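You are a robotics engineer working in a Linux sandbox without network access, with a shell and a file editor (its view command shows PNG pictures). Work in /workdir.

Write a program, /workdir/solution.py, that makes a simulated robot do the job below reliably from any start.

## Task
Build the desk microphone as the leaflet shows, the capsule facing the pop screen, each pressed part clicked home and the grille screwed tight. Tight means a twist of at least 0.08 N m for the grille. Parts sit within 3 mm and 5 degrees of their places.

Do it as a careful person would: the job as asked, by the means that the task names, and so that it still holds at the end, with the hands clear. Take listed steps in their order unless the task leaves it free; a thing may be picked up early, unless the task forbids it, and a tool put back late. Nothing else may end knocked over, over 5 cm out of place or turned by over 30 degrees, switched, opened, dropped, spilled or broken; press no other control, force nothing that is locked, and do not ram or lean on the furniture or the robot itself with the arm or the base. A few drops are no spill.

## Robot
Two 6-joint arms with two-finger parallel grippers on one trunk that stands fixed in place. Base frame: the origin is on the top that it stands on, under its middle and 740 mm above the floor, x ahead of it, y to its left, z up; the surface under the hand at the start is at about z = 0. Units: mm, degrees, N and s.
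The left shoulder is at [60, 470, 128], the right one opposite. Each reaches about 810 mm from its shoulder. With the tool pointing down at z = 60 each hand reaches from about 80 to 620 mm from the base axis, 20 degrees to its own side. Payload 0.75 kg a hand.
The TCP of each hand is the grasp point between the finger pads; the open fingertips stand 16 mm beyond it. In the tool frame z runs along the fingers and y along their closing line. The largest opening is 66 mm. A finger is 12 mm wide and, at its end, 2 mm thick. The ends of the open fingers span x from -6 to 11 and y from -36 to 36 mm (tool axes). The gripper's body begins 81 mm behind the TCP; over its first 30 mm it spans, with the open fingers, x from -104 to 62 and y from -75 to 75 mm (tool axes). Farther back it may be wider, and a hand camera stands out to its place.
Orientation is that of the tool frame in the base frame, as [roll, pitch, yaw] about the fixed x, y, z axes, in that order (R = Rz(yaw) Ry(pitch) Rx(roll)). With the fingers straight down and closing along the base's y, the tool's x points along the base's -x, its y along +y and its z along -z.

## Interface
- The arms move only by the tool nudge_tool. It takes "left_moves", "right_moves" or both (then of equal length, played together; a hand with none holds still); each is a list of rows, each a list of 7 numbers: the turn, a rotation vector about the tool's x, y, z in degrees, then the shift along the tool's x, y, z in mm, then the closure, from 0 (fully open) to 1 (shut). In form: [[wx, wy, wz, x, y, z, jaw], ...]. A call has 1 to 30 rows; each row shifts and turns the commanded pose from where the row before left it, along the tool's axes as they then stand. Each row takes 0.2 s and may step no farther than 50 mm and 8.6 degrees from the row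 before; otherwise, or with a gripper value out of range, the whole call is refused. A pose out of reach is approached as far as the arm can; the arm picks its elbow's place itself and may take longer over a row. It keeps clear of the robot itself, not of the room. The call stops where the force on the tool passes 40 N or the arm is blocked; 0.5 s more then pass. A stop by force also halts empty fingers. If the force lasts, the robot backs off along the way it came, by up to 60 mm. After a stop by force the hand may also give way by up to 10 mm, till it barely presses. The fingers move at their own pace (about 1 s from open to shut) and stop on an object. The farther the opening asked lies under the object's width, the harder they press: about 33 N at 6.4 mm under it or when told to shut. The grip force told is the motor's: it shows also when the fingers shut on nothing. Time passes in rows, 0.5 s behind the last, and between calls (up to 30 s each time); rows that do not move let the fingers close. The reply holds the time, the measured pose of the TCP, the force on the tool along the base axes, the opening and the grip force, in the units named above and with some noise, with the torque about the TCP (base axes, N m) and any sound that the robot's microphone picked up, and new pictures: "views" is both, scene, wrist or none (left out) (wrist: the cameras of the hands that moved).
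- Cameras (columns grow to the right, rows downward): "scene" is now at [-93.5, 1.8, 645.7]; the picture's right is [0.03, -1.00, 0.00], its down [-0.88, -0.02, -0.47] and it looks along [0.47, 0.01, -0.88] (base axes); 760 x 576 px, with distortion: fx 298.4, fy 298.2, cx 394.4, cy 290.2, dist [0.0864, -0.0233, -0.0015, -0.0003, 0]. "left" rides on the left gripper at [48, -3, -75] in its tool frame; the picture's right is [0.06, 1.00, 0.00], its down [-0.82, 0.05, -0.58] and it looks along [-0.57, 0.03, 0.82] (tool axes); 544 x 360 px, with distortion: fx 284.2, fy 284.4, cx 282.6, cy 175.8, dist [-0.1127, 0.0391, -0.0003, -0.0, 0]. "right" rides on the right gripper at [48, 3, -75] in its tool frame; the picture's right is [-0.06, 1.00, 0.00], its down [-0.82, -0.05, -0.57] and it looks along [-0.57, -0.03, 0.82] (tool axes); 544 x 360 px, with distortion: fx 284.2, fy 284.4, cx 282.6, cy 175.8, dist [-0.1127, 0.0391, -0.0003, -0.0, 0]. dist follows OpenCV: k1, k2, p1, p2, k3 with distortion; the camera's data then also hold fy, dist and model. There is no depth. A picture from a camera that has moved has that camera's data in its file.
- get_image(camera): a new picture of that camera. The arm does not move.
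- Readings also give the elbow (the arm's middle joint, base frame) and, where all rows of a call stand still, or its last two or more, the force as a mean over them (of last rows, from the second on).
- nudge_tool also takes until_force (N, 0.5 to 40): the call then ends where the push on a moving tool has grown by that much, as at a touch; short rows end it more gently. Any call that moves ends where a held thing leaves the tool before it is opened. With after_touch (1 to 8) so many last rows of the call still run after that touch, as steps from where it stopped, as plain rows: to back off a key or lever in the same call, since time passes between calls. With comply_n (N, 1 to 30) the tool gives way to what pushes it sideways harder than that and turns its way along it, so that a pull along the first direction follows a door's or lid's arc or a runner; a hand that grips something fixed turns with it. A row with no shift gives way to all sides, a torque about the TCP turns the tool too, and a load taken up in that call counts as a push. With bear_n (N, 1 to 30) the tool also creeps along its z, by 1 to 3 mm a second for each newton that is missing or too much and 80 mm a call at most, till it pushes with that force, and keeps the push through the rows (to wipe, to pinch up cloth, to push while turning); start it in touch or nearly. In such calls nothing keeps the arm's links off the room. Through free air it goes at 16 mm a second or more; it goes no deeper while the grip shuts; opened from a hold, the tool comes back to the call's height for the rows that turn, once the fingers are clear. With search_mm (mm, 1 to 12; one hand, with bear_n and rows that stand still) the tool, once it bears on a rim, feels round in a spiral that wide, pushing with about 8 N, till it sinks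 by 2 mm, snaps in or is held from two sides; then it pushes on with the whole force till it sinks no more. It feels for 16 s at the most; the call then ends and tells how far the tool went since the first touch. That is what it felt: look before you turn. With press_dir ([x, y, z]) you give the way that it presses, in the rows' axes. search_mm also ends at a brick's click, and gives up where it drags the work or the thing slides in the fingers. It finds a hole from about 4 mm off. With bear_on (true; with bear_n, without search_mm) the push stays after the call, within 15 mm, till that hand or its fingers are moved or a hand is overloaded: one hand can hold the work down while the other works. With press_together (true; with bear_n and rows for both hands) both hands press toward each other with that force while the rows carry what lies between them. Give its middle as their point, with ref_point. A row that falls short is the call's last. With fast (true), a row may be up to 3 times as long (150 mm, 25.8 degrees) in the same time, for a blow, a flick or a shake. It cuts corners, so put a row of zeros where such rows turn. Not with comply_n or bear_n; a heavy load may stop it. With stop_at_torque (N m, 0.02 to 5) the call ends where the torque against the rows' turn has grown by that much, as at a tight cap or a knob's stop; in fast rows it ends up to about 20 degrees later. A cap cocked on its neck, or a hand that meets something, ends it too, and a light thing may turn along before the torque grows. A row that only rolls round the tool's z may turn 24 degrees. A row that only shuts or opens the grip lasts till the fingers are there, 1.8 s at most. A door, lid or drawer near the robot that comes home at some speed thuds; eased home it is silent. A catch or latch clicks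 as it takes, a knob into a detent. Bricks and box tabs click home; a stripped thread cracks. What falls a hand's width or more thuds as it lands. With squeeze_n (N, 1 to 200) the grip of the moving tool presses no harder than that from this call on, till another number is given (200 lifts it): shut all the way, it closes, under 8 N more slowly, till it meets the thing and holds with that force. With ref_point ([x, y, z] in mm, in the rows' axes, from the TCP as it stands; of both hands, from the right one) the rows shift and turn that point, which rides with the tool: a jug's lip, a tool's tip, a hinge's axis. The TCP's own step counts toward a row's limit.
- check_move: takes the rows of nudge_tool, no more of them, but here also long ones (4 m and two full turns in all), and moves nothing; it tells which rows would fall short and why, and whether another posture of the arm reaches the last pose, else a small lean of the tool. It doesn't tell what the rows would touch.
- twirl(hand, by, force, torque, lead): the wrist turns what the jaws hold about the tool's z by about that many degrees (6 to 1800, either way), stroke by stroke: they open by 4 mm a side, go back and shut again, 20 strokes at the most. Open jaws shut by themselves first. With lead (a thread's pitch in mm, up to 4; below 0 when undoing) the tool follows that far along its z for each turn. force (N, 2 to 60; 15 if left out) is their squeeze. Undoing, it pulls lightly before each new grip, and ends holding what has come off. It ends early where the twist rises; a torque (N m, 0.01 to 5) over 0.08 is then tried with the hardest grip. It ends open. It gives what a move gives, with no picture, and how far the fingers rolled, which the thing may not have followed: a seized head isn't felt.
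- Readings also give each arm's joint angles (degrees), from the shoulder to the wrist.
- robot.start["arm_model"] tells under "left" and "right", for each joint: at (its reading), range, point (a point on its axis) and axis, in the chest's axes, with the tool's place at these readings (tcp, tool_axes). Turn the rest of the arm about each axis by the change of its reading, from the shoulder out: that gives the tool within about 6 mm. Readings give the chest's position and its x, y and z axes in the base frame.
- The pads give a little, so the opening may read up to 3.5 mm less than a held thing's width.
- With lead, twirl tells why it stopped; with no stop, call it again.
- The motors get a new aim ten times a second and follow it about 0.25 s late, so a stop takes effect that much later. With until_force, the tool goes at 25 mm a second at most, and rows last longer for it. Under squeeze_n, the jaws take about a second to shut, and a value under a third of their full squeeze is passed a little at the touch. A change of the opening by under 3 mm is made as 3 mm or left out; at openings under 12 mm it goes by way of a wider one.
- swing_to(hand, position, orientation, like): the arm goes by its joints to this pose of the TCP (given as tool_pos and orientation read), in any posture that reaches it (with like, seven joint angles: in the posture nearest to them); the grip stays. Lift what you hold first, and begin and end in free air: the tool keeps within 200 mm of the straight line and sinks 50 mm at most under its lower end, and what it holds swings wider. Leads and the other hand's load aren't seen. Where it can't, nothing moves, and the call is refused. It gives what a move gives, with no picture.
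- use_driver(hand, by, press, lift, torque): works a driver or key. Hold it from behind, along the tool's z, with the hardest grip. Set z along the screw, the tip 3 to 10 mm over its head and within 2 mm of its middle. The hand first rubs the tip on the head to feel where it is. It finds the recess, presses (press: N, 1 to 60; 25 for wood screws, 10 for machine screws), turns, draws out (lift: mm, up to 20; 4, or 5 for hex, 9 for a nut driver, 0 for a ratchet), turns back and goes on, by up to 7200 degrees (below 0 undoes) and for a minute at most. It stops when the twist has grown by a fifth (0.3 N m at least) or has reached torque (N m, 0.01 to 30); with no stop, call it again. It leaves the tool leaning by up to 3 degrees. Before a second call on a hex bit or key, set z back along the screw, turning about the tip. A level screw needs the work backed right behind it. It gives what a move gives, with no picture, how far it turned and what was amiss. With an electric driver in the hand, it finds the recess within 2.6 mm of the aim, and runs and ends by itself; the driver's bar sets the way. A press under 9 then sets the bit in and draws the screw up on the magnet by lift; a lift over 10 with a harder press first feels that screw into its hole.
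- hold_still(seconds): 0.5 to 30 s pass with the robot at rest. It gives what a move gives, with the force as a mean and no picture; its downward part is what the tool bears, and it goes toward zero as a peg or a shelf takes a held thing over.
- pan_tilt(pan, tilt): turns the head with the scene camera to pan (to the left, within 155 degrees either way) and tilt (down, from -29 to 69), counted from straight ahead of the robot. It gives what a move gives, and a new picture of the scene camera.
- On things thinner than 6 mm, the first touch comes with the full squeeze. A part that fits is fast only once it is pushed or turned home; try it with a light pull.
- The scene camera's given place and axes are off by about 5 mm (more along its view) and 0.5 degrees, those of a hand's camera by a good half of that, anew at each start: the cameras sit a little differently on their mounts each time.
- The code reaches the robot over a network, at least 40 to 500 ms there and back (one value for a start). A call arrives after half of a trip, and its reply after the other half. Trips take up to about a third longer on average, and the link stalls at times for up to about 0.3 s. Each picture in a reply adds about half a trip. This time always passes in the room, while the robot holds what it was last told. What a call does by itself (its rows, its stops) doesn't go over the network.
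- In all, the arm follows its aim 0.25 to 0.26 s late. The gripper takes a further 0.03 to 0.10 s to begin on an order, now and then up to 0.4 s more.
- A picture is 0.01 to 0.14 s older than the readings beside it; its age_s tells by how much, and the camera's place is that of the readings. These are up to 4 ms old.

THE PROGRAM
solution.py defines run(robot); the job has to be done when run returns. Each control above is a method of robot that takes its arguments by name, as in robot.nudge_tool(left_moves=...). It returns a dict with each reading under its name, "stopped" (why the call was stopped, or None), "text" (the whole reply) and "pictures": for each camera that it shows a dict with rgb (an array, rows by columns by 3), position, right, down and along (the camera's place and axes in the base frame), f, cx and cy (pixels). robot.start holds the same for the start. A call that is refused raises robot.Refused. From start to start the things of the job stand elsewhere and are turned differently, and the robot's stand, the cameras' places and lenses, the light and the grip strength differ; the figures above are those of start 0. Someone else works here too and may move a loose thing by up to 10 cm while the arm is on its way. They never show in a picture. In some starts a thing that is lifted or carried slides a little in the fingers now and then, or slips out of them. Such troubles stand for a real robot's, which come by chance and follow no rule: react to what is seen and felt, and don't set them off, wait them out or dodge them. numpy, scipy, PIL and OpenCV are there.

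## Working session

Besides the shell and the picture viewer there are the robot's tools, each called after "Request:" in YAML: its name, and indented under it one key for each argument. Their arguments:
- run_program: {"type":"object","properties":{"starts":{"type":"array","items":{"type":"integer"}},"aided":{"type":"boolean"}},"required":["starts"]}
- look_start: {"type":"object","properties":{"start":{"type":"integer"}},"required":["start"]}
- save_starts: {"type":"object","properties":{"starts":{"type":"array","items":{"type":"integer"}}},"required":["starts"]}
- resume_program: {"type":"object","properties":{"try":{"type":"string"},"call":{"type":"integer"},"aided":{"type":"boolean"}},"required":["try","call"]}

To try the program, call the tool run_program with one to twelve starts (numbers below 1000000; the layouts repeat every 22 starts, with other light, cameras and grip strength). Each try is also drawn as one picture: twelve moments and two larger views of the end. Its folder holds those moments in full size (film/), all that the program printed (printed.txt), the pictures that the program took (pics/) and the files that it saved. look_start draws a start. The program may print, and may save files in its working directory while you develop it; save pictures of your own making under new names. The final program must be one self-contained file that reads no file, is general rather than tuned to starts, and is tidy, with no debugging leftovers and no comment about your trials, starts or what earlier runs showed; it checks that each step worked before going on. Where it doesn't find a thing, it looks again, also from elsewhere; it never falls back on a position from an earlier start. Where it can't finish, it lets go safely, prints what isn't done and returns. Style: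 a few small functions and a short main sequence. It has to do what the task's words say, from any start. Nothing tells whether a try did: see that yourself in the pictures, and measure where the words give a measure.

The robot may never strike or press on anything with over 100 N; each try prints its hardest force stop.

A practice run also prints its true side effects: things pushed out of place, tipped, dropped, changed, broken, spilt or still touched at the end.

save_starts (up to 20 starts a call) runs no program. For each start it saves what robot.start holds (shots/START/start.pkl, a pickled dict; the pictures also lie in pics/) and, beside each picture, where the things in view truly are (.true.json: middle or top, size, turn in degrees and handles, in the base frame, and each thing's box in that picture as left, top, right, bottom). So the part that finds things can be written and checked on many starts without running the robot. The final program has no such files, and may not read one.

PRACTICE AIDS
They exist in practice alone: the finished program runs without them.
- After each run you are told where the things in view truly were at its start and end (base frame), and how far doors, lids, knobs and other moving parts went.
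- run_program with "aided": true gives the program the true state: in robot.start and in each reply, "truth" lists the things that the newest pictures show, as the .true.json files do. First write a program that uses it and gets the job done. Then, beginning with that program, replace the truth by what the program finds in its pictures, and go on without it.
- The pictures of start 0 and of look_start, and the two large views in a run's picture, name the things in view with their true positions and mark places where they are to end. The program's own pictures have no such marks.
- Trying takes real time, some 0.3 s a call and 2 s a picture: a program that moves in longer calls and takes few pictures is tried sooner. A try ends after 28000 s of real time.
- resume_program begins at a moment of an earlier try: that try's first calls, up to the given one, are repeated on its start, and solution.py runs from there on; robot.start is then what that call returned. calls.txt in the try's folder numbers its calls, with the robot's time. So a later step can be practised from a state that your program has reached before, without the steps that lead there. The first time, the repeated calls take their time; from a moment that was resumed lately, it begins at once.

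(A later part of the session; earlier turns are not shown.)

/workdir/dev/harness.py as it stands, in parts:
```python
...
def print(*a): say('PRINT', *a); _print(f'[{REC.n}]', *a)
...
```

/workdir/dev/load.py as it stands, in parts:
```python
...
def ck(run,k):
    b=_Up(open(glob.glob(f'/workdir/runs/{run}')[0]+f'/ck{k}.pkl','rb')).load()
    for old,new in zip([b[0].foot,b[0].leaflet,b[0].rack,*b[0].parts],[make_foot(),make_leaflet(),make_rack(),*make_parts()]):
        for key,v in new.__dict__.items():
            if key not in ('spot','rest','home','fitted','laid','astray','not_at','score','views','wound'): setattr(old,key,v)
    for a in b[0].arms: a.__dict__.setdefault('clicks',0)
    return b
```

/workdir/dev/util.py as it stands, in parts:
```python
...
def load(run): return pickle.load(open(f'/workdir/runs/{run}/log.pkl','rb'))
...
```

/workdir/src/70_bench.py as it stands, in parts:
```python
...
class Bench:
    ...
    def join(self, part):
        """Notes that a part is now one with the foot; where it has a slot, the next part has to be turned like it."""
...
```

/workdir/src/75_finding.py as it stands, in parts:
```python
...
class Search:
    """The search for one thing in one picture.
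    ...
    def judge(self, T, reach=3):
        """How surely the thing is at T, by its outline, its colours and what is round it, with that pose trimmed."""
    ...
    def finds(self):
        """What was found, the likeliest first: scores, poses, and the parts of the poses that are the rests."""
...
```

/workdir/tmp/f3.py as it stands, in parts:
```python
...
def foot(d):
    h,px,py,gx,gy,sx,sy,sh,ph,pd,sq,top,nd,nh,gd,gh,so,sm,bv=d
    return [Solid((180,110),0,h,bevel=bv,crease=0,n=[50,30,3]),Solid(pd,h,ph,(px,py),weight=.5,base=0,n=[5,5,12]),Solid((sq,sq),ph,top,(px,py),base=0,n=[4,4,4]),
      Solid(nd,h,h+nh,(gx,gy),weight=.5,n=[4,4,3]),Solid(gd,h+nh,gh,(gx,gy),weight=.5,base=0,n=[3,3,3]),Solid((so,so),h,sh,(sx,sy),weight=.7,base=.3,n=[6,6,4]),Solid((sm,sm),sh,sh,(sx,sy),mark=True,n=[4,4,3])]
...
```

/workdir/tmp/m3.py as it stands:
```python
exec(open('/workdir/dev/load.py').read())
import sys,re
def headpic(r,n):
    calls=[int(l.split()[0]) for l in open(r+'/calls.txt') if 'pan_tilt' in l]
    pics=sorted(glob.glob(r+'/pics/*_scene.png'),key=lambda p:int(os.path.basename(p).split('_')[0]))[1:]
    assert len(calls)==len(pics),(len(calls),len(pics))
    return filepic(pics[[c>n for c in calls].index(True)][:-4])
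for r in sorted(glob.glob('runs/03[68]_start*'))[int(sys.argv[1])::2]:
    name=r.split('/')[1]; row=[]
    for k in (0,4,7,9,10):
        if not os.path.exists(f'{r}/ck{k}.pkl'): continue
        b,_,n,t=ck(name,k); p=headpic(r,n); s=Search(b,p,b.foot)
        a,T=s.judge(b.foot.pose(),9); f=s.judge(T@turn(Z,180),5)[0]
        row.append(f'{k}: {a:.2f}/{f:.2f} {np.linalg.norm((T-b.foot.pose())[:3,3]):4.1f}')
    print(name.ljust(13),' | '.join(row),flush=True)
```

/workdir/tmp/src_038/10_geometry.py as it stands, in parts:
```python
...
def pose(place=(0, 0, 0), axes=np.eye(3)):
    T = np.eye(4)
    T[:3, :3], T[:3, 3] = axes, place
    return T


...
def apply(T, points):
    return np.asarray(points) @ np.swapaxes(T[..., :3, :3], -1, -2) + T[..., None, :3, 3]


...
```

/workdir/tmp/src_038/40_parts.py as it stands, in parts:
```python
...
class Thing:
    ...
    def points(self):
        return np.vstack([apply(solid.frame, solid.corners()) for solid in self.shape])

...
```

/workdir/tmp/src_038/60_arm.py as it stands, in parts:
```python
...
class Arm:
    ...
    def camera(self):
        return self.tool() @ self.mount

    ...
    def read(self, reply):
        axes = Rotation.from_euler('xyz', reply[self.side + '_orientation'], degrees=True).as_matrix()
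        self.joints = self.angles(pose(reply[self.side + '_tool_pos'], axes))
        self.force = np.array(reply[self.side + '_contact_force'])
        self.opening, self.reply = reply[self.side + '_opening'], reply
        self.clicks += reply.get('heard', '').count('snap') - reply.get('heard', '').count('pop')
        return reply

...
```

```bash
cd /workdir; cat > tmp/m5.py <<'EOF'
exec(open('/workdir/tmp/m3.py').read().split("for r in")[0])
G=('grille','bottom cup','stem tube'); out={}
for r in sorted(glob.glob('runs/03[24689]_start*'))[int(sys.argv[1])::2]:
    name=r.split('/')[1]
    if not os.path.exists(f'{r}/ck0.pkl') or not os.path.exists(r+'/calls.pkl'): continue
    b,_,n,t=ck(name,0)
    try: p=headpic(r,n)
    except Exception as e: continue
    truth={}
    for c in pickle.load(open(r+'/calls.pkl','rb')):
        if c[0]=='pan_tilt':
            for t in c[2].get('truth') or []: truth.setdefault(t['name'],np.array(t['centre']))
    score,T=Search(b,p,b.foot).judge(b.foot.pose(),9); p.camera[:3,3]+=(b.foot.pose()-T)[:3,3]
    b.standing=[t for t in b.standing if t.name not in G]; row=[]
    for th in [t for g in G for t in b.parts if t.name==g]:
        best={}
        for s,T,rest in Search(b,p,th).finds():
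            c=apply(T,th.points()).mean(0); d={k:np.linalg.norm((v-c)[:2]) for k,v in truth.items() if k in G}
            k=min(d,key=d.get); k=k.split()[-1] if d[k]<35 else 'none'
            best[k]=max(best.get(k,0),s)
        row.append(th.name.split()[-1]+': '+' '.join(f'{best.get(k,0):.2f}' if best.get(k,0)>0.05 else ' -  ' for k in ('grille','cup','tube','none')))
    print(name.ljust(13),' | '.join(row),flush=True)
EOF
export OMP_NUM_THREADS=1 OPENBLAS_NUM_THREADS=1; (python3 tmp/m5.py 0 > tmp/m3_0.txt &  python3 tmp/m5.py 1 > tmp/m3_1.txt; wait); cat tmp/m3_0.txt tmp/m3_1.txt | sort
```

```text
032_start36   grille: 0.44 0.27  -   0.29 | cup: 0.26 0.39  -   0.34 | tube: 0.24  -   0.56 0.28
032_start40   grille: 0.56 0.23  -   0.09 | cup: 0.31 0.41 0.22  -   | tube: 0.26 0.21 0.69 0.13
032_start47   grille: 0.55 0.31 0.27 0.16 | cup: 0.32 0.42 0.31  -   | tube:  -   0.33 0.45 0.36
032_start48   grille: 0.49 0.22 0.19 0.19 | cup: 0.34 0.43 0.22  -   | tube: 0.25 0.24 0.49  -  
032_start49   grille: 0.53 0.26  -   0.28 | cup: 0.28 0.50 0.26  -   | tube: 0.24  -   0.53  -  
032_start55   grille: 0.59 0.23  -   0.13 | cup: 0.31 0.49 0.21  -   | tube: 0.30 0.26 0.50 0.11
032_start56   grille: 0.45 0.16  -   0.16 | cup: 0.33 0.32 0.19 0.09 | tube: 0.28 0.19 0.51  -  
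032_start57   grille: 0.30 0.25 0.07 0.14 | cup: 0.28 0.41 0.23  -   | tube:  -   0.22 0.59 0.17
032_start59   grille: 0.51 0.27  -   0.26 | cup: 0.34 0.46 0.14  -   | tube: 0.21 0.27 0.44 0.20
032_start60   grille: 0.59 0.33  -   0.26 | cup: 0.32 0.44 0.21  -   | tube: 0.32 0.29 0.50  -  
032_start61   grille: 0.43 0.35 0.21 0.24 | cup: 0.25 0.34 0.31 0.35 | tube: 0.39  -   0.58 0.31
032_start65   grille: 0.42 0.34  -   0.17 | cup: 0.36 0.40 0.35  -   | tube: 0.31 0.33 0.51  -  
036_start68   grille: 0.36 0.36  -   0.06 | cup: 0.23 0.49 0.29 0.14 | tube:  -   0.27 0.50 0.28
036_start69   grille: 0.42 0.27 0.22 0.10 | cup: 0.27 0.44 0.30  -   | tube: 0.13 0.22 0.51 0.08
036_start70   grille: 0.48 0.29 0.24 0.29 | cup: 0.35 0.33 0.34  -   | tube: 0.25  -   0.58 0.28
036_start71   grille: 0.48 0.31  -    -   | cup: 0.31 0.34 0.26  -   | tube: 0.33  -   0.54  -  
036_start74   grille: 0.44 0.23  -   0.32 | cup: 0.32 0.37 0.23 0.15 | tube:  -   0.24 0.52 0.14
036_start75   grille: 0.48  -    -   0.19 | cup: 0.34 0.44 0.24  -   | tube: 0.28 0.26 0.55  -  
036_start76   grille: 0.44 0.20  -   0.17 | cup: 0.35 0.35 0.20 0.22 | tube: 0.27 0.21 0.56  -  
036_start79   grille: 0.28 0.28  -   0.11 | cup: 0.27 0.38 0.19 0.08 | tube:  -   0.27 0.57  -  
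036_start80   grille: 0.45 0.31  -   0.24 | cup: 0.24 0.35  -    -   | tube:  -   0.22 0.51 0.17
036_start81   grille: 0.47 0.25  -   0.07 | cup: 0.31 0.50  -    -   | tube: 0.17 0.25 0.56 0.10
036_start82   grille: 0.59 0.30  -   0.31 | cup: 0.35 0.49 0.21  -   | tube: 0.32 0.19 0.52 0.14
036_start84   grille: 0.39 0.37  -   0.26 | cup: 0.24 0.40  -   0.32 | tube:  -   0.22  -   0.31
038_start100  grille: 0.48 0.23  -   0.12 | cup: 0.34 0.36 0.24 0.06 | tube: 0.30  -   0.50  -  
038_start105  grille: 0.56 0.20  -   0.16 | cup: 0.34 0.33  -   0.16 | tube: 0.37 0.19 0.40  -  
038_start106  grille: 0.52 0.21  -   0.19 | cup: 0.29 0.42 0.21 0.12 | tube: 0.21 0.23 0.69 0.14
038_start107  grille: 0.50 0.23 0.11 0.14 | cup: 0.31 0.48 0.20 0.07 | tube: 0.17 0.26 0.54  -  
038_start108  grille: 0.45 0.24  -   0.17 | cup: 0.35 0.41 0.17  -   | tube: 0.27 0.30 0.53 0.19
038_start88   grille: 0.46 0.25 0.13 0.30 | cup: 0.21 0.37 0.25 0.06 | tube: 0.24 0.27 0.45  -  
038_start89   grille: 0.52 0.26 0.16 0.13 | cup: 0.29 0.49 0.25  -   | tube: 0.21 0.12 0.52 0.16
038_start92   grille: 0.50 0.25 0.21 0.23 | cup: 0.35 0.35 0.34  -   | tube: 0.32 0.22 0.57  -  
038_start93   grille: 0.53 0.24  -   0.32 | cup: 0.26 0.39 0.23 0.25 | tube: 0.29  -   0.55 0.20
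038_start94   grille: 0.34 0.21  -   0.06 | cup: 0.17 0.37 0.21  -   | tube:  -   0.16 0.43  -  
038_start95   grille: 0.32 0.29 0.17 0.11 | cup: 0.24 0.43 0.29  -   | tube:  -   0.23 0.50 0.19
038_start99   grille: 0.52 0.28  -   0.13 | cup: 0.20 0.42 0.25  -   | tube: 0.29 0.23 0.49 0.26
039_start109  grille: 0.41 0.20  -   0.12 | cup: 0.35 0.39 0.31 0.08 | tube: 0.31 0.23 0.59  -  
039_start112  grille: 0.27 0.31  -   0.23 | cup:  -   0.36 0.26  -   | tube:  -    -   0.47  -  
039_start113  grille: 0.53 0.21 0.22 0.16 | cup: 0.33 0.44 0.33 0.11 | tube: 0.21 0.22 0.57  -  
039_start114  grille: 0.49 0.21  -   0.21 | cup: 0.37 0.42 0.21 0.07 | tube: 0.25 0.25 0.53  -  
039_start118  grille: 0.45 0.20  -   0.15 | cup: 0.33 0.34 0.23 0.07 | tube: 0.27 0.25 0.51 0.15
039_start119  grille: 0.49  -    -   0.13 | cup: 0.39 0.48 0.26 0.12 | tube: 0.27 0.28 0.52  -  
039_start120  grille: 0.48 0.26  -   0.16 | cup: 0.37 0.47 0.19  -   | tube: 0.25 0.24 0.58  -  
039_start123  grille: 0.23 0.31  -   0.12 | cup: 0.27 0.42 0.20 0.09 | tube:  -   0.28 0.58 0.17
039_start124  grille: 0.54 0.26 0.12 0.13 | cup: 0.27 0.42 0.25 0.08 | tube: 0.17 0.24 0.64  -  
039_start125  grille: 0.51 0.21  -   0.11 | cup: 0.28 0.48 0.17  -   | tube: 0.16 0.22 0.60 0.15
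039_start126  grille: 0.59 0.23  -   0.15 | cup: 0.36 0.47 0.22 0.14 | tube: 0.28  -   0.50 0.36
039_start130  grille: 0.44 0.25  -   0.22 | cup: 0.33 0.39 0.28  -   | tube: 0.30 0.32 0.57  -  
```

```bash
cd /workdir; wc -l src/*; cat src/75_finding*
```

```text
   84 src/10_geometry.py
  129 src/20_shapes.py
  204 src/30_pictures.py
  198 src/40_parts.py
   57 src/50_belief.py
  233 src/60_arm.py
  225 src/70_bench.py
  255 src/75_finding.py
  133 src/80_plans.py
  200 src/85_steps.py
   83 src/90_main.py
 1801 total
# ---------------------------------------------------------------- finding things in a picture

GRID = 3  # mm between the places that are tried
PLACES = np.stack(np.meshgrid(np.arange(-360, 660, GRID), np.arange(-540, 540, GRID), [0.0]), -1)[:, :, 0]
LIKELY, SURE = 0.2, 0.3  # the scores from which a find is worth a closer look, and is taken without one
HEAD_VIEWS = (0, 69), (0, 45), (50, 65), (-50, 65), (150, 65)


def oddness(means, tint):
    """How unlike a tint the means of Picture.tints are; about 1 is still the same."""
    looks = np.concatenate([means[..., :3], np.sqrt(abs(means[..., 3:4] - means[..., :1] ** 2))], -1)
    return np.linalg.norm((looks - tint) / ([0.3, 0.08, 0.1, 0.15] + np.abs(tint) * [0.25, 0.5, 0.6, 0.2]), axis=-1)


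def box_sum(image, mm):
    return cv2.boxFilter(image, -1, (int(mm / GRID) | 1,) * 2, normalize=False)


class Search:
    """The search for one thing in one picture.

    Colours and bare table round about tell where to try, the outline tells whether it is there.
    In a hand's picture it keeps to the surroundings of the aim, the point that was looked at.
    """

    def __init__(self, bench, picture, thing, aim=None):
        self.bench, self.picture, self.thing, self.aim, self.view = bench, picture, thing, aim, inv(picture.camera)
        self.others = others = bench.fixed() + bench.solids([thing, *bench.parts] if thing is bench.rack else [thing])
        self.cover, self.places = moved(others, self.view), PLACES.copy()
        plates = moved(bench.foot.shape[:1], bench.foot.pose()) if bench.foot in bench.standing and thing.astray else []
        for plate in plates:
            self.places[plate.distance(PLACES + 10 * Z) < 0, 2] = PLATE
        screens = [solid for solid in others if not any((solid.frame == plate.frame).all() for plate in plates)]
        self.open = picture.free * (1 - self.shade(screens))
        near = self.pixels(PLACES[np.linalg.norm(PLACES - [200, 0, 0], axis=-1) < 330])
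        u, v = near[picture.shows(near)].round().astype(int).T
        table = self.open[v, u] * (1 - self.shade(plates)[v, u]) > 0
        self.tints = picture.tints((v[table], u[table]) if table.sum() > 100 else picture.free > 0)
        grey = np.exp(-((self.tints[..., :3] / np.float32([0.9, 0.16, 0.16])) ** 2).sum(-1) ** 2)
        smooth = 1 - cv2.dilate(picture.edge_maps().max(0), np.ones((2, 2))) ** 10
        self.bare = np.maximum(grey, self.shade(plates)) * smooth

    def shade(self, solids):
        return cv2.dilate(self.picture.silhouette(solids, self.view), np.ones((5, 5))).astype(np.float32)

    def pixels(self, points):
        seen = apply(self.view, points.reshape(-1, 3))
        return np.where(seen[:, 2:] > 40, self.picture.project(seen), -9).reshape(*points.shape[:-1], 2)

    def span(self, T, mm):
        """How many pixels so many mm are at T."""
        return int(mm * self.picture.lens[0, 0] / np.linalg.norm((self.view @ T)[:3, 3])) + 1

    def proposals(self, rest, count):
        """The places that suit the thing best."""
        size = np.ptp(apply(rest, self.thing.points()), axis=0)
        width, around = 0.9 * np.sqrt(size[0] * size[1]), size[:2].max() + 0.7 * size[2] + 6
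        at = self.pixels(self.places + size[2] / 2 * Z).astype(np.float32)
        seen, tints, bare = (cv2.remap(image, at, None, cv2.INTER_LINEAR)
                             for image in (self.open, self.tints * self.open[..., None], self.bare * self.open))
        area = box_sum(seen, width) + 0.01
        rim, bare_rim = (box_sum(image, around + 24) - box_sum(image, around) + 5 for image in (seen, bare))
        odd = 0.6 * oddness(box_sum(tints, width) / area[..., None], self.thing.tint) + 2 * (1 - area / area.max()) ** 2
        odd += 2 * (1 - bare_rim / rim) + 3 * (box_sum(bare, width) / area) ** 2
        for place in self.thing.not_at:
            odd[np.linalg.norm(PLACES[..., :2] - place, axis=-1) < 25] = np.inf
        if self.aim is not None:
            aside = np.linalg.norm((PLACES - self.aim)[..., :2], axis=-1)
            odd[aside > 180] = np.inf
            yield self.places[np.unravel_index(aside.argmin(), aside.shape)]
        for _ in range(count):
            row, column = np.unravel_index(odd.argmin(), odd.shape)
            if odd[row, column] < 3.3:
                yield self.places[row, column]
            cv2.circle(odd, (int(column), int(row)), int(0.9 * width / GRID), 9, -1)

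    def rate(self, T, reach):
        """Slides the thing from T onto the edges near by: its score and its pose, at the same height."""
        shape, eye = [*self.thing.solids(), *self.thing.grain], self.picture.camera[:3, 3]
        votes, seen = self.picture.slide(shape, self.view @ T, reach, self.cover)
        middle = self.thing.points().mean(0)
        before, after = apply(T, [middle])[0], apply(self.picture.camera @ seen, [middle])[0]
        return votes, pose(eye + (after - eye) * (before - eye)[2] / (after - eye)[2] - before) @ T

    def in_view(self, T):
        """The share of its outline that shows if the thing is at T."""
        seen, shape = self.view @ T, self.thing.solids()
        return self.picture.trace(shape, seen, self.cover)[3].sum() / outline(shape, inv(seen)[:3, 3])[2].sum()

    def judge(self, T, reach=3):
        """How surely the thing is at T, by its outline, its colours and what is round it, with that pose trimmed."""
        votes, T = self.rate(T, reach)
        whole, borne = (self.picture.silhouette(s, self.view @ T) for s in (self.thing.solids(), self.thing.fitted))
        rim = (cv2.dilate(whole, np.ones((15, 15))) - cv2.dilate(whole, np.ones((7, 7)))) * self.open
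        inside = whole - borne
        if not inside.any() or votes <= 0:
            return 0, T
        odd = oddness(np.average(self.tints[inside > 0], 0, self.open[inside > 0] + 0.02), self.thing.tint)
        alone = ((rim * self.bare).sum() + 20) / (rim.sum() + 20)
        return votes * np.sqrt(self.in_view(T)) * np.exp(-odd ** 2 / 6) * (0.25 + 0.75 * alone), T

    def has_room(self, T, height):
        """Whether all else leaves room for the thing at T, at that height above its lowest point."""
        points = apply(T, self.thing.points())
        core = (0.7 * points + 0.3 * points.mean(0)) * [1, 1, 0] + (points[:, 2].min() + height) * Z
        return all(solid.distance(core).min() > 0 for solid in self.others)

    def on_table(self, rest):
        """Poses in which the thing may rest in that way."""
        radius = np.linalg.norm(np.ptp(apply(rest, self.thing.points())[:, :2], axis=0)) / 2
        for place in self.proposals(rest, 3 if radius > 70 else 6):
            pixels = self.span(pose(place), radius)
            step = np.clip(300 / pixels, 8, 15)
            tries = [self.rate(T, int(0.6 * pixels) + 4) for T in self.turned(pose(place) @ rest, rest, step)]
            for _, T in sorted(tries, key=lambda t: -t[0])[:3]:
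                finer = T @ inv(rest) @ turn(Z, step / 3 * np.arange(-2, 3)) @ rest
                yield max((self.rate(F, int(0.1 * pixels) + 2) for F in finer), key=lambda t: t[0])[1]

    def turned(self, T, rest, step):
        """All the different poses that come of turning the thing on the spot."""
        span = 360 / len(self.thing.turns) if abs(rest[2, 2]) > 0.9 else 360
        return T @ inv(rest) @ turn(Z, np.arange(0, span, step)) @ rest

    def finds(self):
        """What was found, the likeliest first: scores, poses, and the parts of the poses that are the rests."""
        bench, thing, upright = self.bench, self.thing, []
        if thing.berth is not None and bench.rack in bench.standing:
            upright += [T for T in bench.rack.pose() @ turn(Z, HALF_TURN) @ thing.berth if self.has_room(T, 25)]
        if thing.astray:
            upright += [bench.foot.pose() @ thing.seat @ shift(z=z) for z in (1, thing.depth)]
        finds = [(*self.judge(T, self.span(T, 15)), shift(z=T[2, 3])) for T in upright
                 if all(np.linalg.norm(T[:2, 3] - place) > 25 for place in thing.not_at)]
        for rest in thing.rests():
            finds += [(*self.judge(T), rest) for T in self.on_table(rest) if self.has_room(T, 5)]
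        if thing is bench.leaflet:
            finds = [(score, T, rest) for score, T, rest in finds if T[:3, 1] @ T[:3, 3] > 0]  # it faces the robot
        return sorted(finds, key=lambda find: -find[0] * (0.8 if lean(find[1]) > 150 else 1))

    def sharpen(self, T, rest):
        """In a close picture: the score and the pose of the best fit near T."""
        A = np.column_stack([between(rest, twist(v) @ rest) for v in np.eye(6)])
        covariance = A * np.square([0.3, 0.3, 5, 3, 3, 0.5]) @ A.T
        quality, seen, _ = self.thing.fit(self.picture, self.view @ T, covariance, self.cover, 6)
        T = self.picture.camera @ seen
        return np.sqrt(quality * self.judge(T, 1)[0]), T


def notice(bench, picture, thing, needed, aim=None):
    """Searches a picture for a thing and notes where it is; tells whether it was found."""
    for score, T, rest in Search(bench, picture, thing, aim).finds()[:1]:
        if score > needed:
            bench.place(thing, T, rest, 6)
            thing.score = score if aim is None else 0
            return True
    return False


def still_there(bench, picture, thing):
    """Whether a picture from the head leaves no doubt that a thing is where it was."""
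    if thing not in bench.standing:
        return False
    search = Search(bench, picture, thing)
    if search.in_view(thing.pose()) < 0.5 or (thing in bench.parts and bench.seated(thing)):
        return True
    before, thing.score = thing.score, search.judge(thing.pose(), 5)[0]
    return thing.score > max(0.7 * before, 0.15)


def head_picture(bench, pan, tilt):
    """A picture from the head, whose camera is set right by the foot once the hands have measured that."""
    picture = Picture(bench.robot.pan_tilt(pan=pan, tilt=tilt)['pictures']['scene'])
    if bench.foot in bench.standing and bench.foot.spot.sigma[0] < 4:
        score, T = Search(bench, picture, bench.foot).judge(bench.foot.pose(), 9)
        if score > max(0.8 * bench.foot.score, SURE):
            picture.camera[:3, 3] += (bench.foot.pose() - T)[:3, 3]
    return picture


def survey(bench):
    """Parks the arms and turns the head until every loose thing is either where it was or found anew."""
    for arm in bench.arms:
        bench.park(arm)
    picture = functools.cache(lambda view: head_picture(bench, *view))
    held = [arm.load for arm in bench.arms]
    parts = [thing for thing in bench.loose if thing in bench.parts and thing not in held]
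    for group in ([bench.foot, bench.leaflet, bench.rack], parts):
        missing = [thing for thing in group if not still_there(bench, picture(HEAD_VIEWS[0]), thing)]
        for view, needed in itertools.product(HEAD_VIEWS, (0.5, 0.4, SURE, LIKELY)):
            missing = [thing for thing in missing if not notice(
                bench, picture(view), thing, max(needed, SURE * (thing in (bench.foot, bench.rack))))]
    bench.standing = [thing for thing in bench.standing if thing not in missing]


def approach(bench, arms, point, distance, thing=None, margin=25):
    """Brings the camera of the handiest arm to look at a point, at a thing from a new side; gives that arm."""
    views = [(cost + np.linalg.norm(point - arm.shoulder) / 60, arm, T) for arm in arms
             for cost, T in bench.viewpoints(arm, point, distance, thing, margin)[:12]]
    for _, arm, T in sorted(views, key=lambda view: view[0]):
        if permitted(bench, arm, T):
            if thing:
                thing.views += (T,)
            bench.go(arm, T, margin)
            return arm
    return None


def sweep(bench, parts):
    """Looks all over the table with the hands' cameras for those of the parts that the head does not see."""
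    for aim in np.array(list(itertools.product((320, 60), (-330, -110, 110, 330), [0.0]))):
        missing = [part for part in parts if part not in bench.standing]
        arm = missing and approach(bench, bench.arms, aim, 320)
        if arm:
            picture = arm.picture()
            for part in missing:
                notice(bench, picture, part, SURE, aim)


def inspect(bench, part):
    """Looks closely at a part, from further sides while in doubt; tells whether it is there, or near by."""
    aim, searches, guesses = part.middle(), [], []
    for needed in (0.42, 0.25, LIKELY):
        arm = approach(bench, bench.arms, aim, 170 + np.ptp(part.points()) / 2, part)
        if arm is None:
            break
        search = Search(bench, arm.picture(), part, aim)
        searches.append(search)
        guesses += [(search.sharpen(T, rest)[1], rest) for _, T, rest in search.finds()[:6]]
        scores = [np.mean([each.sharpen(*guess)[0] for each in searches]) for guess in guesses]
        if max(scores, default=0) > needed:
            bench.place(part, *guesses[np.argmax(scores)], 3)
            if (bench.review if bench.seated(part) else bench.look)(arm, part, search.picture):
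                return True
    return False


def locate(bench, part):
    """Makes sure of where everything is, and of the foot and the part exactly."""
    survey(bench)
    if bench.foot.spot.sigma[0] > 4:
        arm = approach(bench, bench.arms, bench.foot.middle(), 260, bench.foot)
        if not (arm and bench.look(arm, bench.foot)):
            raise Trouble('the foot is not where it seemed to be')
    if bench.holder() or (bench.seated(part) and not part.astray):
        return
    sweep(bench, [part])
    if part not in bench.standing:
        part.astray, part.not_at = True, ()
        raise Trouble(f'the {part.name} is nowhere to be seen')
    seemed = part.middle()[:2]
    if not inspect(bench, part):
        part.not_at += (seemed,)
        bench.standing.remove(part)
        raise Trouble(f'the {part.name} is not where it seemed to be')
```

```bash
cd /workdir; cat src/90_main*; cat src/85_steps*
```

```text
# ---------------------------------------------------------------- the job

def calibrate(bench, arm):
    """Learns the errors of an arm's readings by looking at the foot from three sides."""
    foot, seen = bench.foot, 0
    while seen < 3:
        if len(foot.views) > 7 or not approach(bench, [arm], foot.middle(), 240 if seen else 300, foot, 45):
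            raise Trouble(f'the {arm.side} hand does not see the foot')
        if bench.look(arm, foot, needed=0.36):
            seen += 1
        else:
            survey(bench)
    foot.views = ()


def get_ready(bench):
    """Parks the arms, calibrates them and finds all the things."""
    for arm in bench.arms:
        arm.find_mount()
        arm.follow([arm.joints - [0, 12, 0, 0, 0, 0], drawn_in(arm.joints), PARKED])
    survey(bench)
    if bench.foot not in bench.standing:
        raise Trouble('the foot is nowhere to be seen')
    for arm in bench.arms:
        calibrate(bench, arm)
    bench.standing = [bench.foot]
    survey(bench)
    sweep(bench, bench.parts)


def advance(bench, part):
    """Takes a part one carry further; tells whether it is now fast on its seat."""
    locate(bench, part)
    if not (part.home or bench.seated(part)):
        way = plan(bench, part)
        if not way.arm.load:
            pick(bench, part, way)
        (fit_on if way.tip is None else set_down)(bench, part, way)
    if bench.seated(part) and not part.home:
        if part.clicks:
            push_home(bench, part)
        if part.screws:
            screw_down(bench, part)
        return True
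    return part.home


def install(bench, part):
    """Fits one part to the microphone; after a trouble it looks afresh and goes on from there."""
    for _ in range(12):
        try:
            if advance(bench, part):
                return bench.join(part)
        except (Trouble, bench.robot.Refused) as trouble:
            print(f'Trying again: {trouble}.')
            for arm in bench.arms:
                if arm.jaw and not arm.load:
                    arm.relax()
                    arm.grip(WIDEST)
    raise Trouble(f'the {part.name} could not be fitted')


def clear_hands(bench):
    """Lays down what a hand still holds and parks the arms."""
    arm = bench.holder()
    if arm:
        set_down(bench, arm.load, plan(bench, arm.load, handicap=np.inf))
    for arm in bench.arms:
        bench.park(arm)


def run(robot):
    bench = Bench(robot)
    try:
        get_ready(bench)
        for part in bench.parts:
            install(bench, part)
    except (Trouble, robot.Refused) as trouble:
        print(f'Stopped: {trouble}. Not fitted:', ', '.join(part.name for part in bench.parts if part in bench.loose))
    try:
        clear_hands(bench)
    except (Trouble, robot.Refused) as trouble:
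        print(f'The hands are not clear: {trouble}.')
# ---------------------------------------------------------------- handling parts

ASIDES = [far * turn(Z, way)[:2, 0] for far, step in ((0, 180), (1.2, 90), (2.5, 45)) for way in range(0, 360, step)]


def check_hold(bench, arm, picture, sigma=(0.3, 0.7, 0.3, 0.5, 0.2, 0.5)):
    """Fits the held part in the hand's picture, as it was and as if it had slid in the fingers a little or far."""
    prior, cover = inv(arm.mount) @ arm.held, moved(bench.solids(), inv(arm.camera()))
    pad = inv(arm.held) @ shift(*PAD)
    A = np.column_stack([untwist(pad @ twist(v) @ inv(pad)) for v in np.eye(6)])
    best, little, far = 0.15, (1, 5, 2, 3, 0.4, 3), (6, 20, 5, 7, 0.5, 7)
    for spread, along in ((sigma, 0), (little, 0), (far, 0), (far, -14), (far, 14)):
        if spread is far and best > 0.55:
            return
        quality, seen, _ = arm.load.fit(picture, prior @ shift(z=along), A * np.square(spread) @ A.T, cover)
        turned, slid = np.linalg.norm(between(prior @ pad, seen @ pad).reshape(2, 3), axis=1)
        before, after = (picture.trace(arm.load.shape, T, cover)[3].sum() + 5 for T in (prior, seen))
        merit = quality * np.sqrt(min(after / before, 1)) - min(0.015 * (turned + slid), 0.17)
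        if merit > best + 0.03:
            best, arm.held = merit, arm.mount @ seen


def let_go(bench, arm):
    """Opens the hand, backs off and notes where the part was left."""
    arm.relax()
    if arm.load:
        bench.leave(arm.load, arm.tool() @ arm.held)
    arm.load = None
    arm.grip(arm.opening + SPARE)
    arm.line(arm.tool() @ shift(z=-BACK_OFF))
    arm.grip(WIDEST)


def lift(bench, arm):
    """Lifts what the hand has just taken; where the rack comes along, it puts both down again."""
    rack, before = bench.rack, arm.camera()
    arm.line(shift(z=25) @ arm.tool())
    if arm.load.berth is not None and rack in bench.standing:
        picture, cover = arm.picture(), moved(arm.load.shape, inv(arm.mount) @ arm.held)
        stayed, came = (rack.fit(picture, inv(camera) @ rack.pose(), np.diag([4, 9, 16, 25, 25, 1]), cover)[0]
                        for camera in (arm.camera(), before))
        if came > max(2 * stayed, 0.4):
            arm.press(PAD, 25)
            let_go(bench, arm)
            raise Trouble('the rack came along')


def pick(bench, part, way):
    """Looks at a part from just behind the grasp, takes it and lifts it."""
    arm, grasp = way.arm, inv(part.pose()) @ way.start
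    bench.go(arm, way.start @ shift(z=-BACK_OFF))
    part.spot.loosen([3, 3, 0, 0, 0, 0])
    if not bench.look(arm, part):
        raise Trouble(f'the {part.name} is not where it was')
    tool = part.pose() @ grasp
    arm.jaw = 1 - way.grasp.opening / WIDEST
    arm.line(tool @ shift(z=-18))
    arm.settle(tool, tolerance=0.9, away=-tool[:3, 2])
    arm.relax()
    arm.grip(0, squeeze_n=part.squeeze)
    if not max(way.grasp.width - 5, 2) < arm.opening < way.grasp.width + 2.5:
        arm.grip(max(way.grasp.opening - SPARE, arm.opening))
        let_go(bench, arm)
        part.astray = True
        raise Trouble(f'the fingers missed the {part.name}')
    arm.load, arm.held, arm.width = part, inv(arm.tool()) @ part.pose(), arm.opening
    arm.held = shift(y=-(arm.held @ grasp @ shift(*PAD))[1, 3]) @ arm.held
    bench.standing.remove(part)
    part.astray, part.not_at, part.views = False, (), ()
    check_hold(bench, arm, arm.picture(), (1, 0.7, 2.5, 1, 0.5, 0.7))
    lift(bench, arm)


def set_down(bench, part, way):
    """Lays the held part on the table."""
    arm = way.arm
    places = way.goal @ inv(way.grasp.pose) @ turn(Z, part.turns)
    T = places[angle_between(places @ inv(arm.held), way.goal).argmin()]
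    bench.go(arm, shift(z=25) @ T @ inv(arm.held))
    check_hold(bench, arm, arm.picture())
    arm.settle(shift(z=4) @ T @ inv(arm.held), arm.held[:3, 3], 1.5)
    arm.press(arm.held[:3, 3], 4)
    let_go(bench, arm)
    if way.tip not in part.tips:
        return bench.lose(part)
    rest, part.laid, part.score = part.resting(way.tip), (way.tip,), 0
    yaw = heading(T[:3, 2]) if 30 < way.tip < 150 else heading(T[:3, 1]) - 90
    bench.put(part, rest, [*(T[:2, 3] - (turn(Z, yaw) @ rest)[:2, 3]), yaw], [2, 2, 3])


def fit_on(bench, part, way):
    """Brings the held part over its seat, lowers it and presses it home; where it catches, it aims again."""
    arm, hover = way.arm, part.depth + part.above + HOVER
    seat = bench.seat(part, way.goal @ arm.held)

    def target(height):
        return shift(z=height) @ bench.foot.pose() @ seat @ inv(arm.held)

    def height():
        return (arm.tool() @ arm.held - bench.foot.pose() @ seat)[2, 3]

    def take_aim():
        picture = arm.picture()
        check_hold(bench, arm, picture)
        return bench.look(arm, bench.foot, picture)

    bench.go(arm, target(hover))
    for _ in range(4):
        before = arm.held
        if not take_aim():
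            bench.foot.spot.loosen([5, 5, 3, 0, 0, 0])
            raise Trouble('the foot is not where it was')
        if abs(between(before, arm.held)).max() < 4:
            break
        arm.line(target(hover))
    arm.line(target(hover - 9))
    caught = part.depth
    for aside in ASIDES:
        joints = arm.solve(target(0))
        if arm.strain(joints) == np.inf or bench.clearance(arm, joints, arm.opening, support=bench.foot, tips=20) < 1:
            break
        arm.line(target(caught + 6), 8)
        take_aim()
        arm.settle(shift(*aside) @ target(caught + 3), arm.held[:3, 3], 0.5)
        arm.press(arm.held[:3, 3], height(), part.play if part.clicks else -np.inf, part.wiggle)
        arm.relax()
        bench.foot.spot.loosen([0.3, 0.3, 0.2, 0, 0, 0])
        take_aim()
        if (part.clicks and bench.clicked()) or -3 < height() < part.play:
            let_go(bench, arm)
            part.home = part.clicks and bench.clicked()
            if not bench.review(arm, part) and not part.home:
                bench.lose(part)
            return
        caught = height() if 0 < height() < part.depth - 6 else part.depth
    arm.line(target(hover))
    way = plan(bench, part, handicap=30)
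    if way.tip is not None:
        set_down(bench, part, way)
    raise Trouble(f'the {part.name} does not go onto its seat')


def reach_over(bench, part, grasps):
    """Brings a hand to a seated part in one of the grasps, a look away from it; gives the arm and the tool's pose."""
    tops = holds(bench, part, bench.foot.pose() @ part.seat @ shift(z=part.play / 2), grasps, bench.foot, 0)
    way = first_permitted(bench, carries(tops, tops))
    if way is None:
        raise Trouble(f'no hand reaches the top of the {part.name}')
    grasp = inv(bench.foot.pose()) @ way.start
    bench.go(way.arm, way.start @ shift(z=-BACK_OFF))
    if not (bench.review(way.arm, part) and bench.seated(part)):
        bench.lose(part)
        raise Trouble(f'the {part.name} is not where it was')
    return way.arm, bench.foot.pose() @ grasp


def push_home(bench, part):
    """Presses a seated part down with the shut fingertips until it clicks."""
    top = shift(z=part.points()[:, 2].max() + 3)
    arm, tool = reach_over(bench, part, [Grasp(top @ turn(Y, 180 + t) @ shift(*-END), 0, abs(t) / 5) for t in UPRIGHT])
    arm.grip(0)
    arm.line(tool @ shift(z=-12))
    arm.settle(tool, END)
    arm.press(END, 3 + part.play / 2, np.inf)
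    arm.relax()
    arm.line(shift(z=20) @ arm.tool())
    arm.grip(WIDEST)
    part.home = bench.clicked()
    if not part.home:
        raise Trouble(f'the {part.name} does not click')


def screw_down(bench, part):
    """Turns the seated grille from above until a further try at the full twist gains nothing.

    The hand sags while it turns, so it is set anew for every quarter turn.
    """
    arm, tool = reach_over(bench, part, [Grasp(shift(z=48) @ turn(Y, 180), 50)])
    tool = tool @ twist(arm.flange.value)
    arm.line(tool @ shift(z=-18))
    for _ in range(30):
        arm.settle(tool, tolerance=1)
        arm.relax()
        reply = arm.read(bench.robot.twirl(hand=arm.side, by=90, force=25, torque=0.15, lead=1.0))
        part.wound += reply['fingers rolled']
        stuck = bool(reply['stopped']) and reply['fingers rolled'] < 10
        arm.slack = np.zeros(6)
        arm.follow([arm.solve(tool @ shift(z=-BACK_OFF * stuck))])
        if stuck:
            break
    bench.foot.spot.loosen([4, 4, 5, 0, 0, 0])
    part.spot.loosen([2, 2, 0, 3, 1, 1])
    if not (bench.review(arm, part) and bench.seated(part)):
        bench.lose(part)
        raise Trouble(f'the {part.name} is not where it was')
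    part.home = stuck and 'torque asked for' in reply['stopped'] and part.wound > 600
    if not part.home:
        raise Trouble(f'the {part.name} does not get tight')
```

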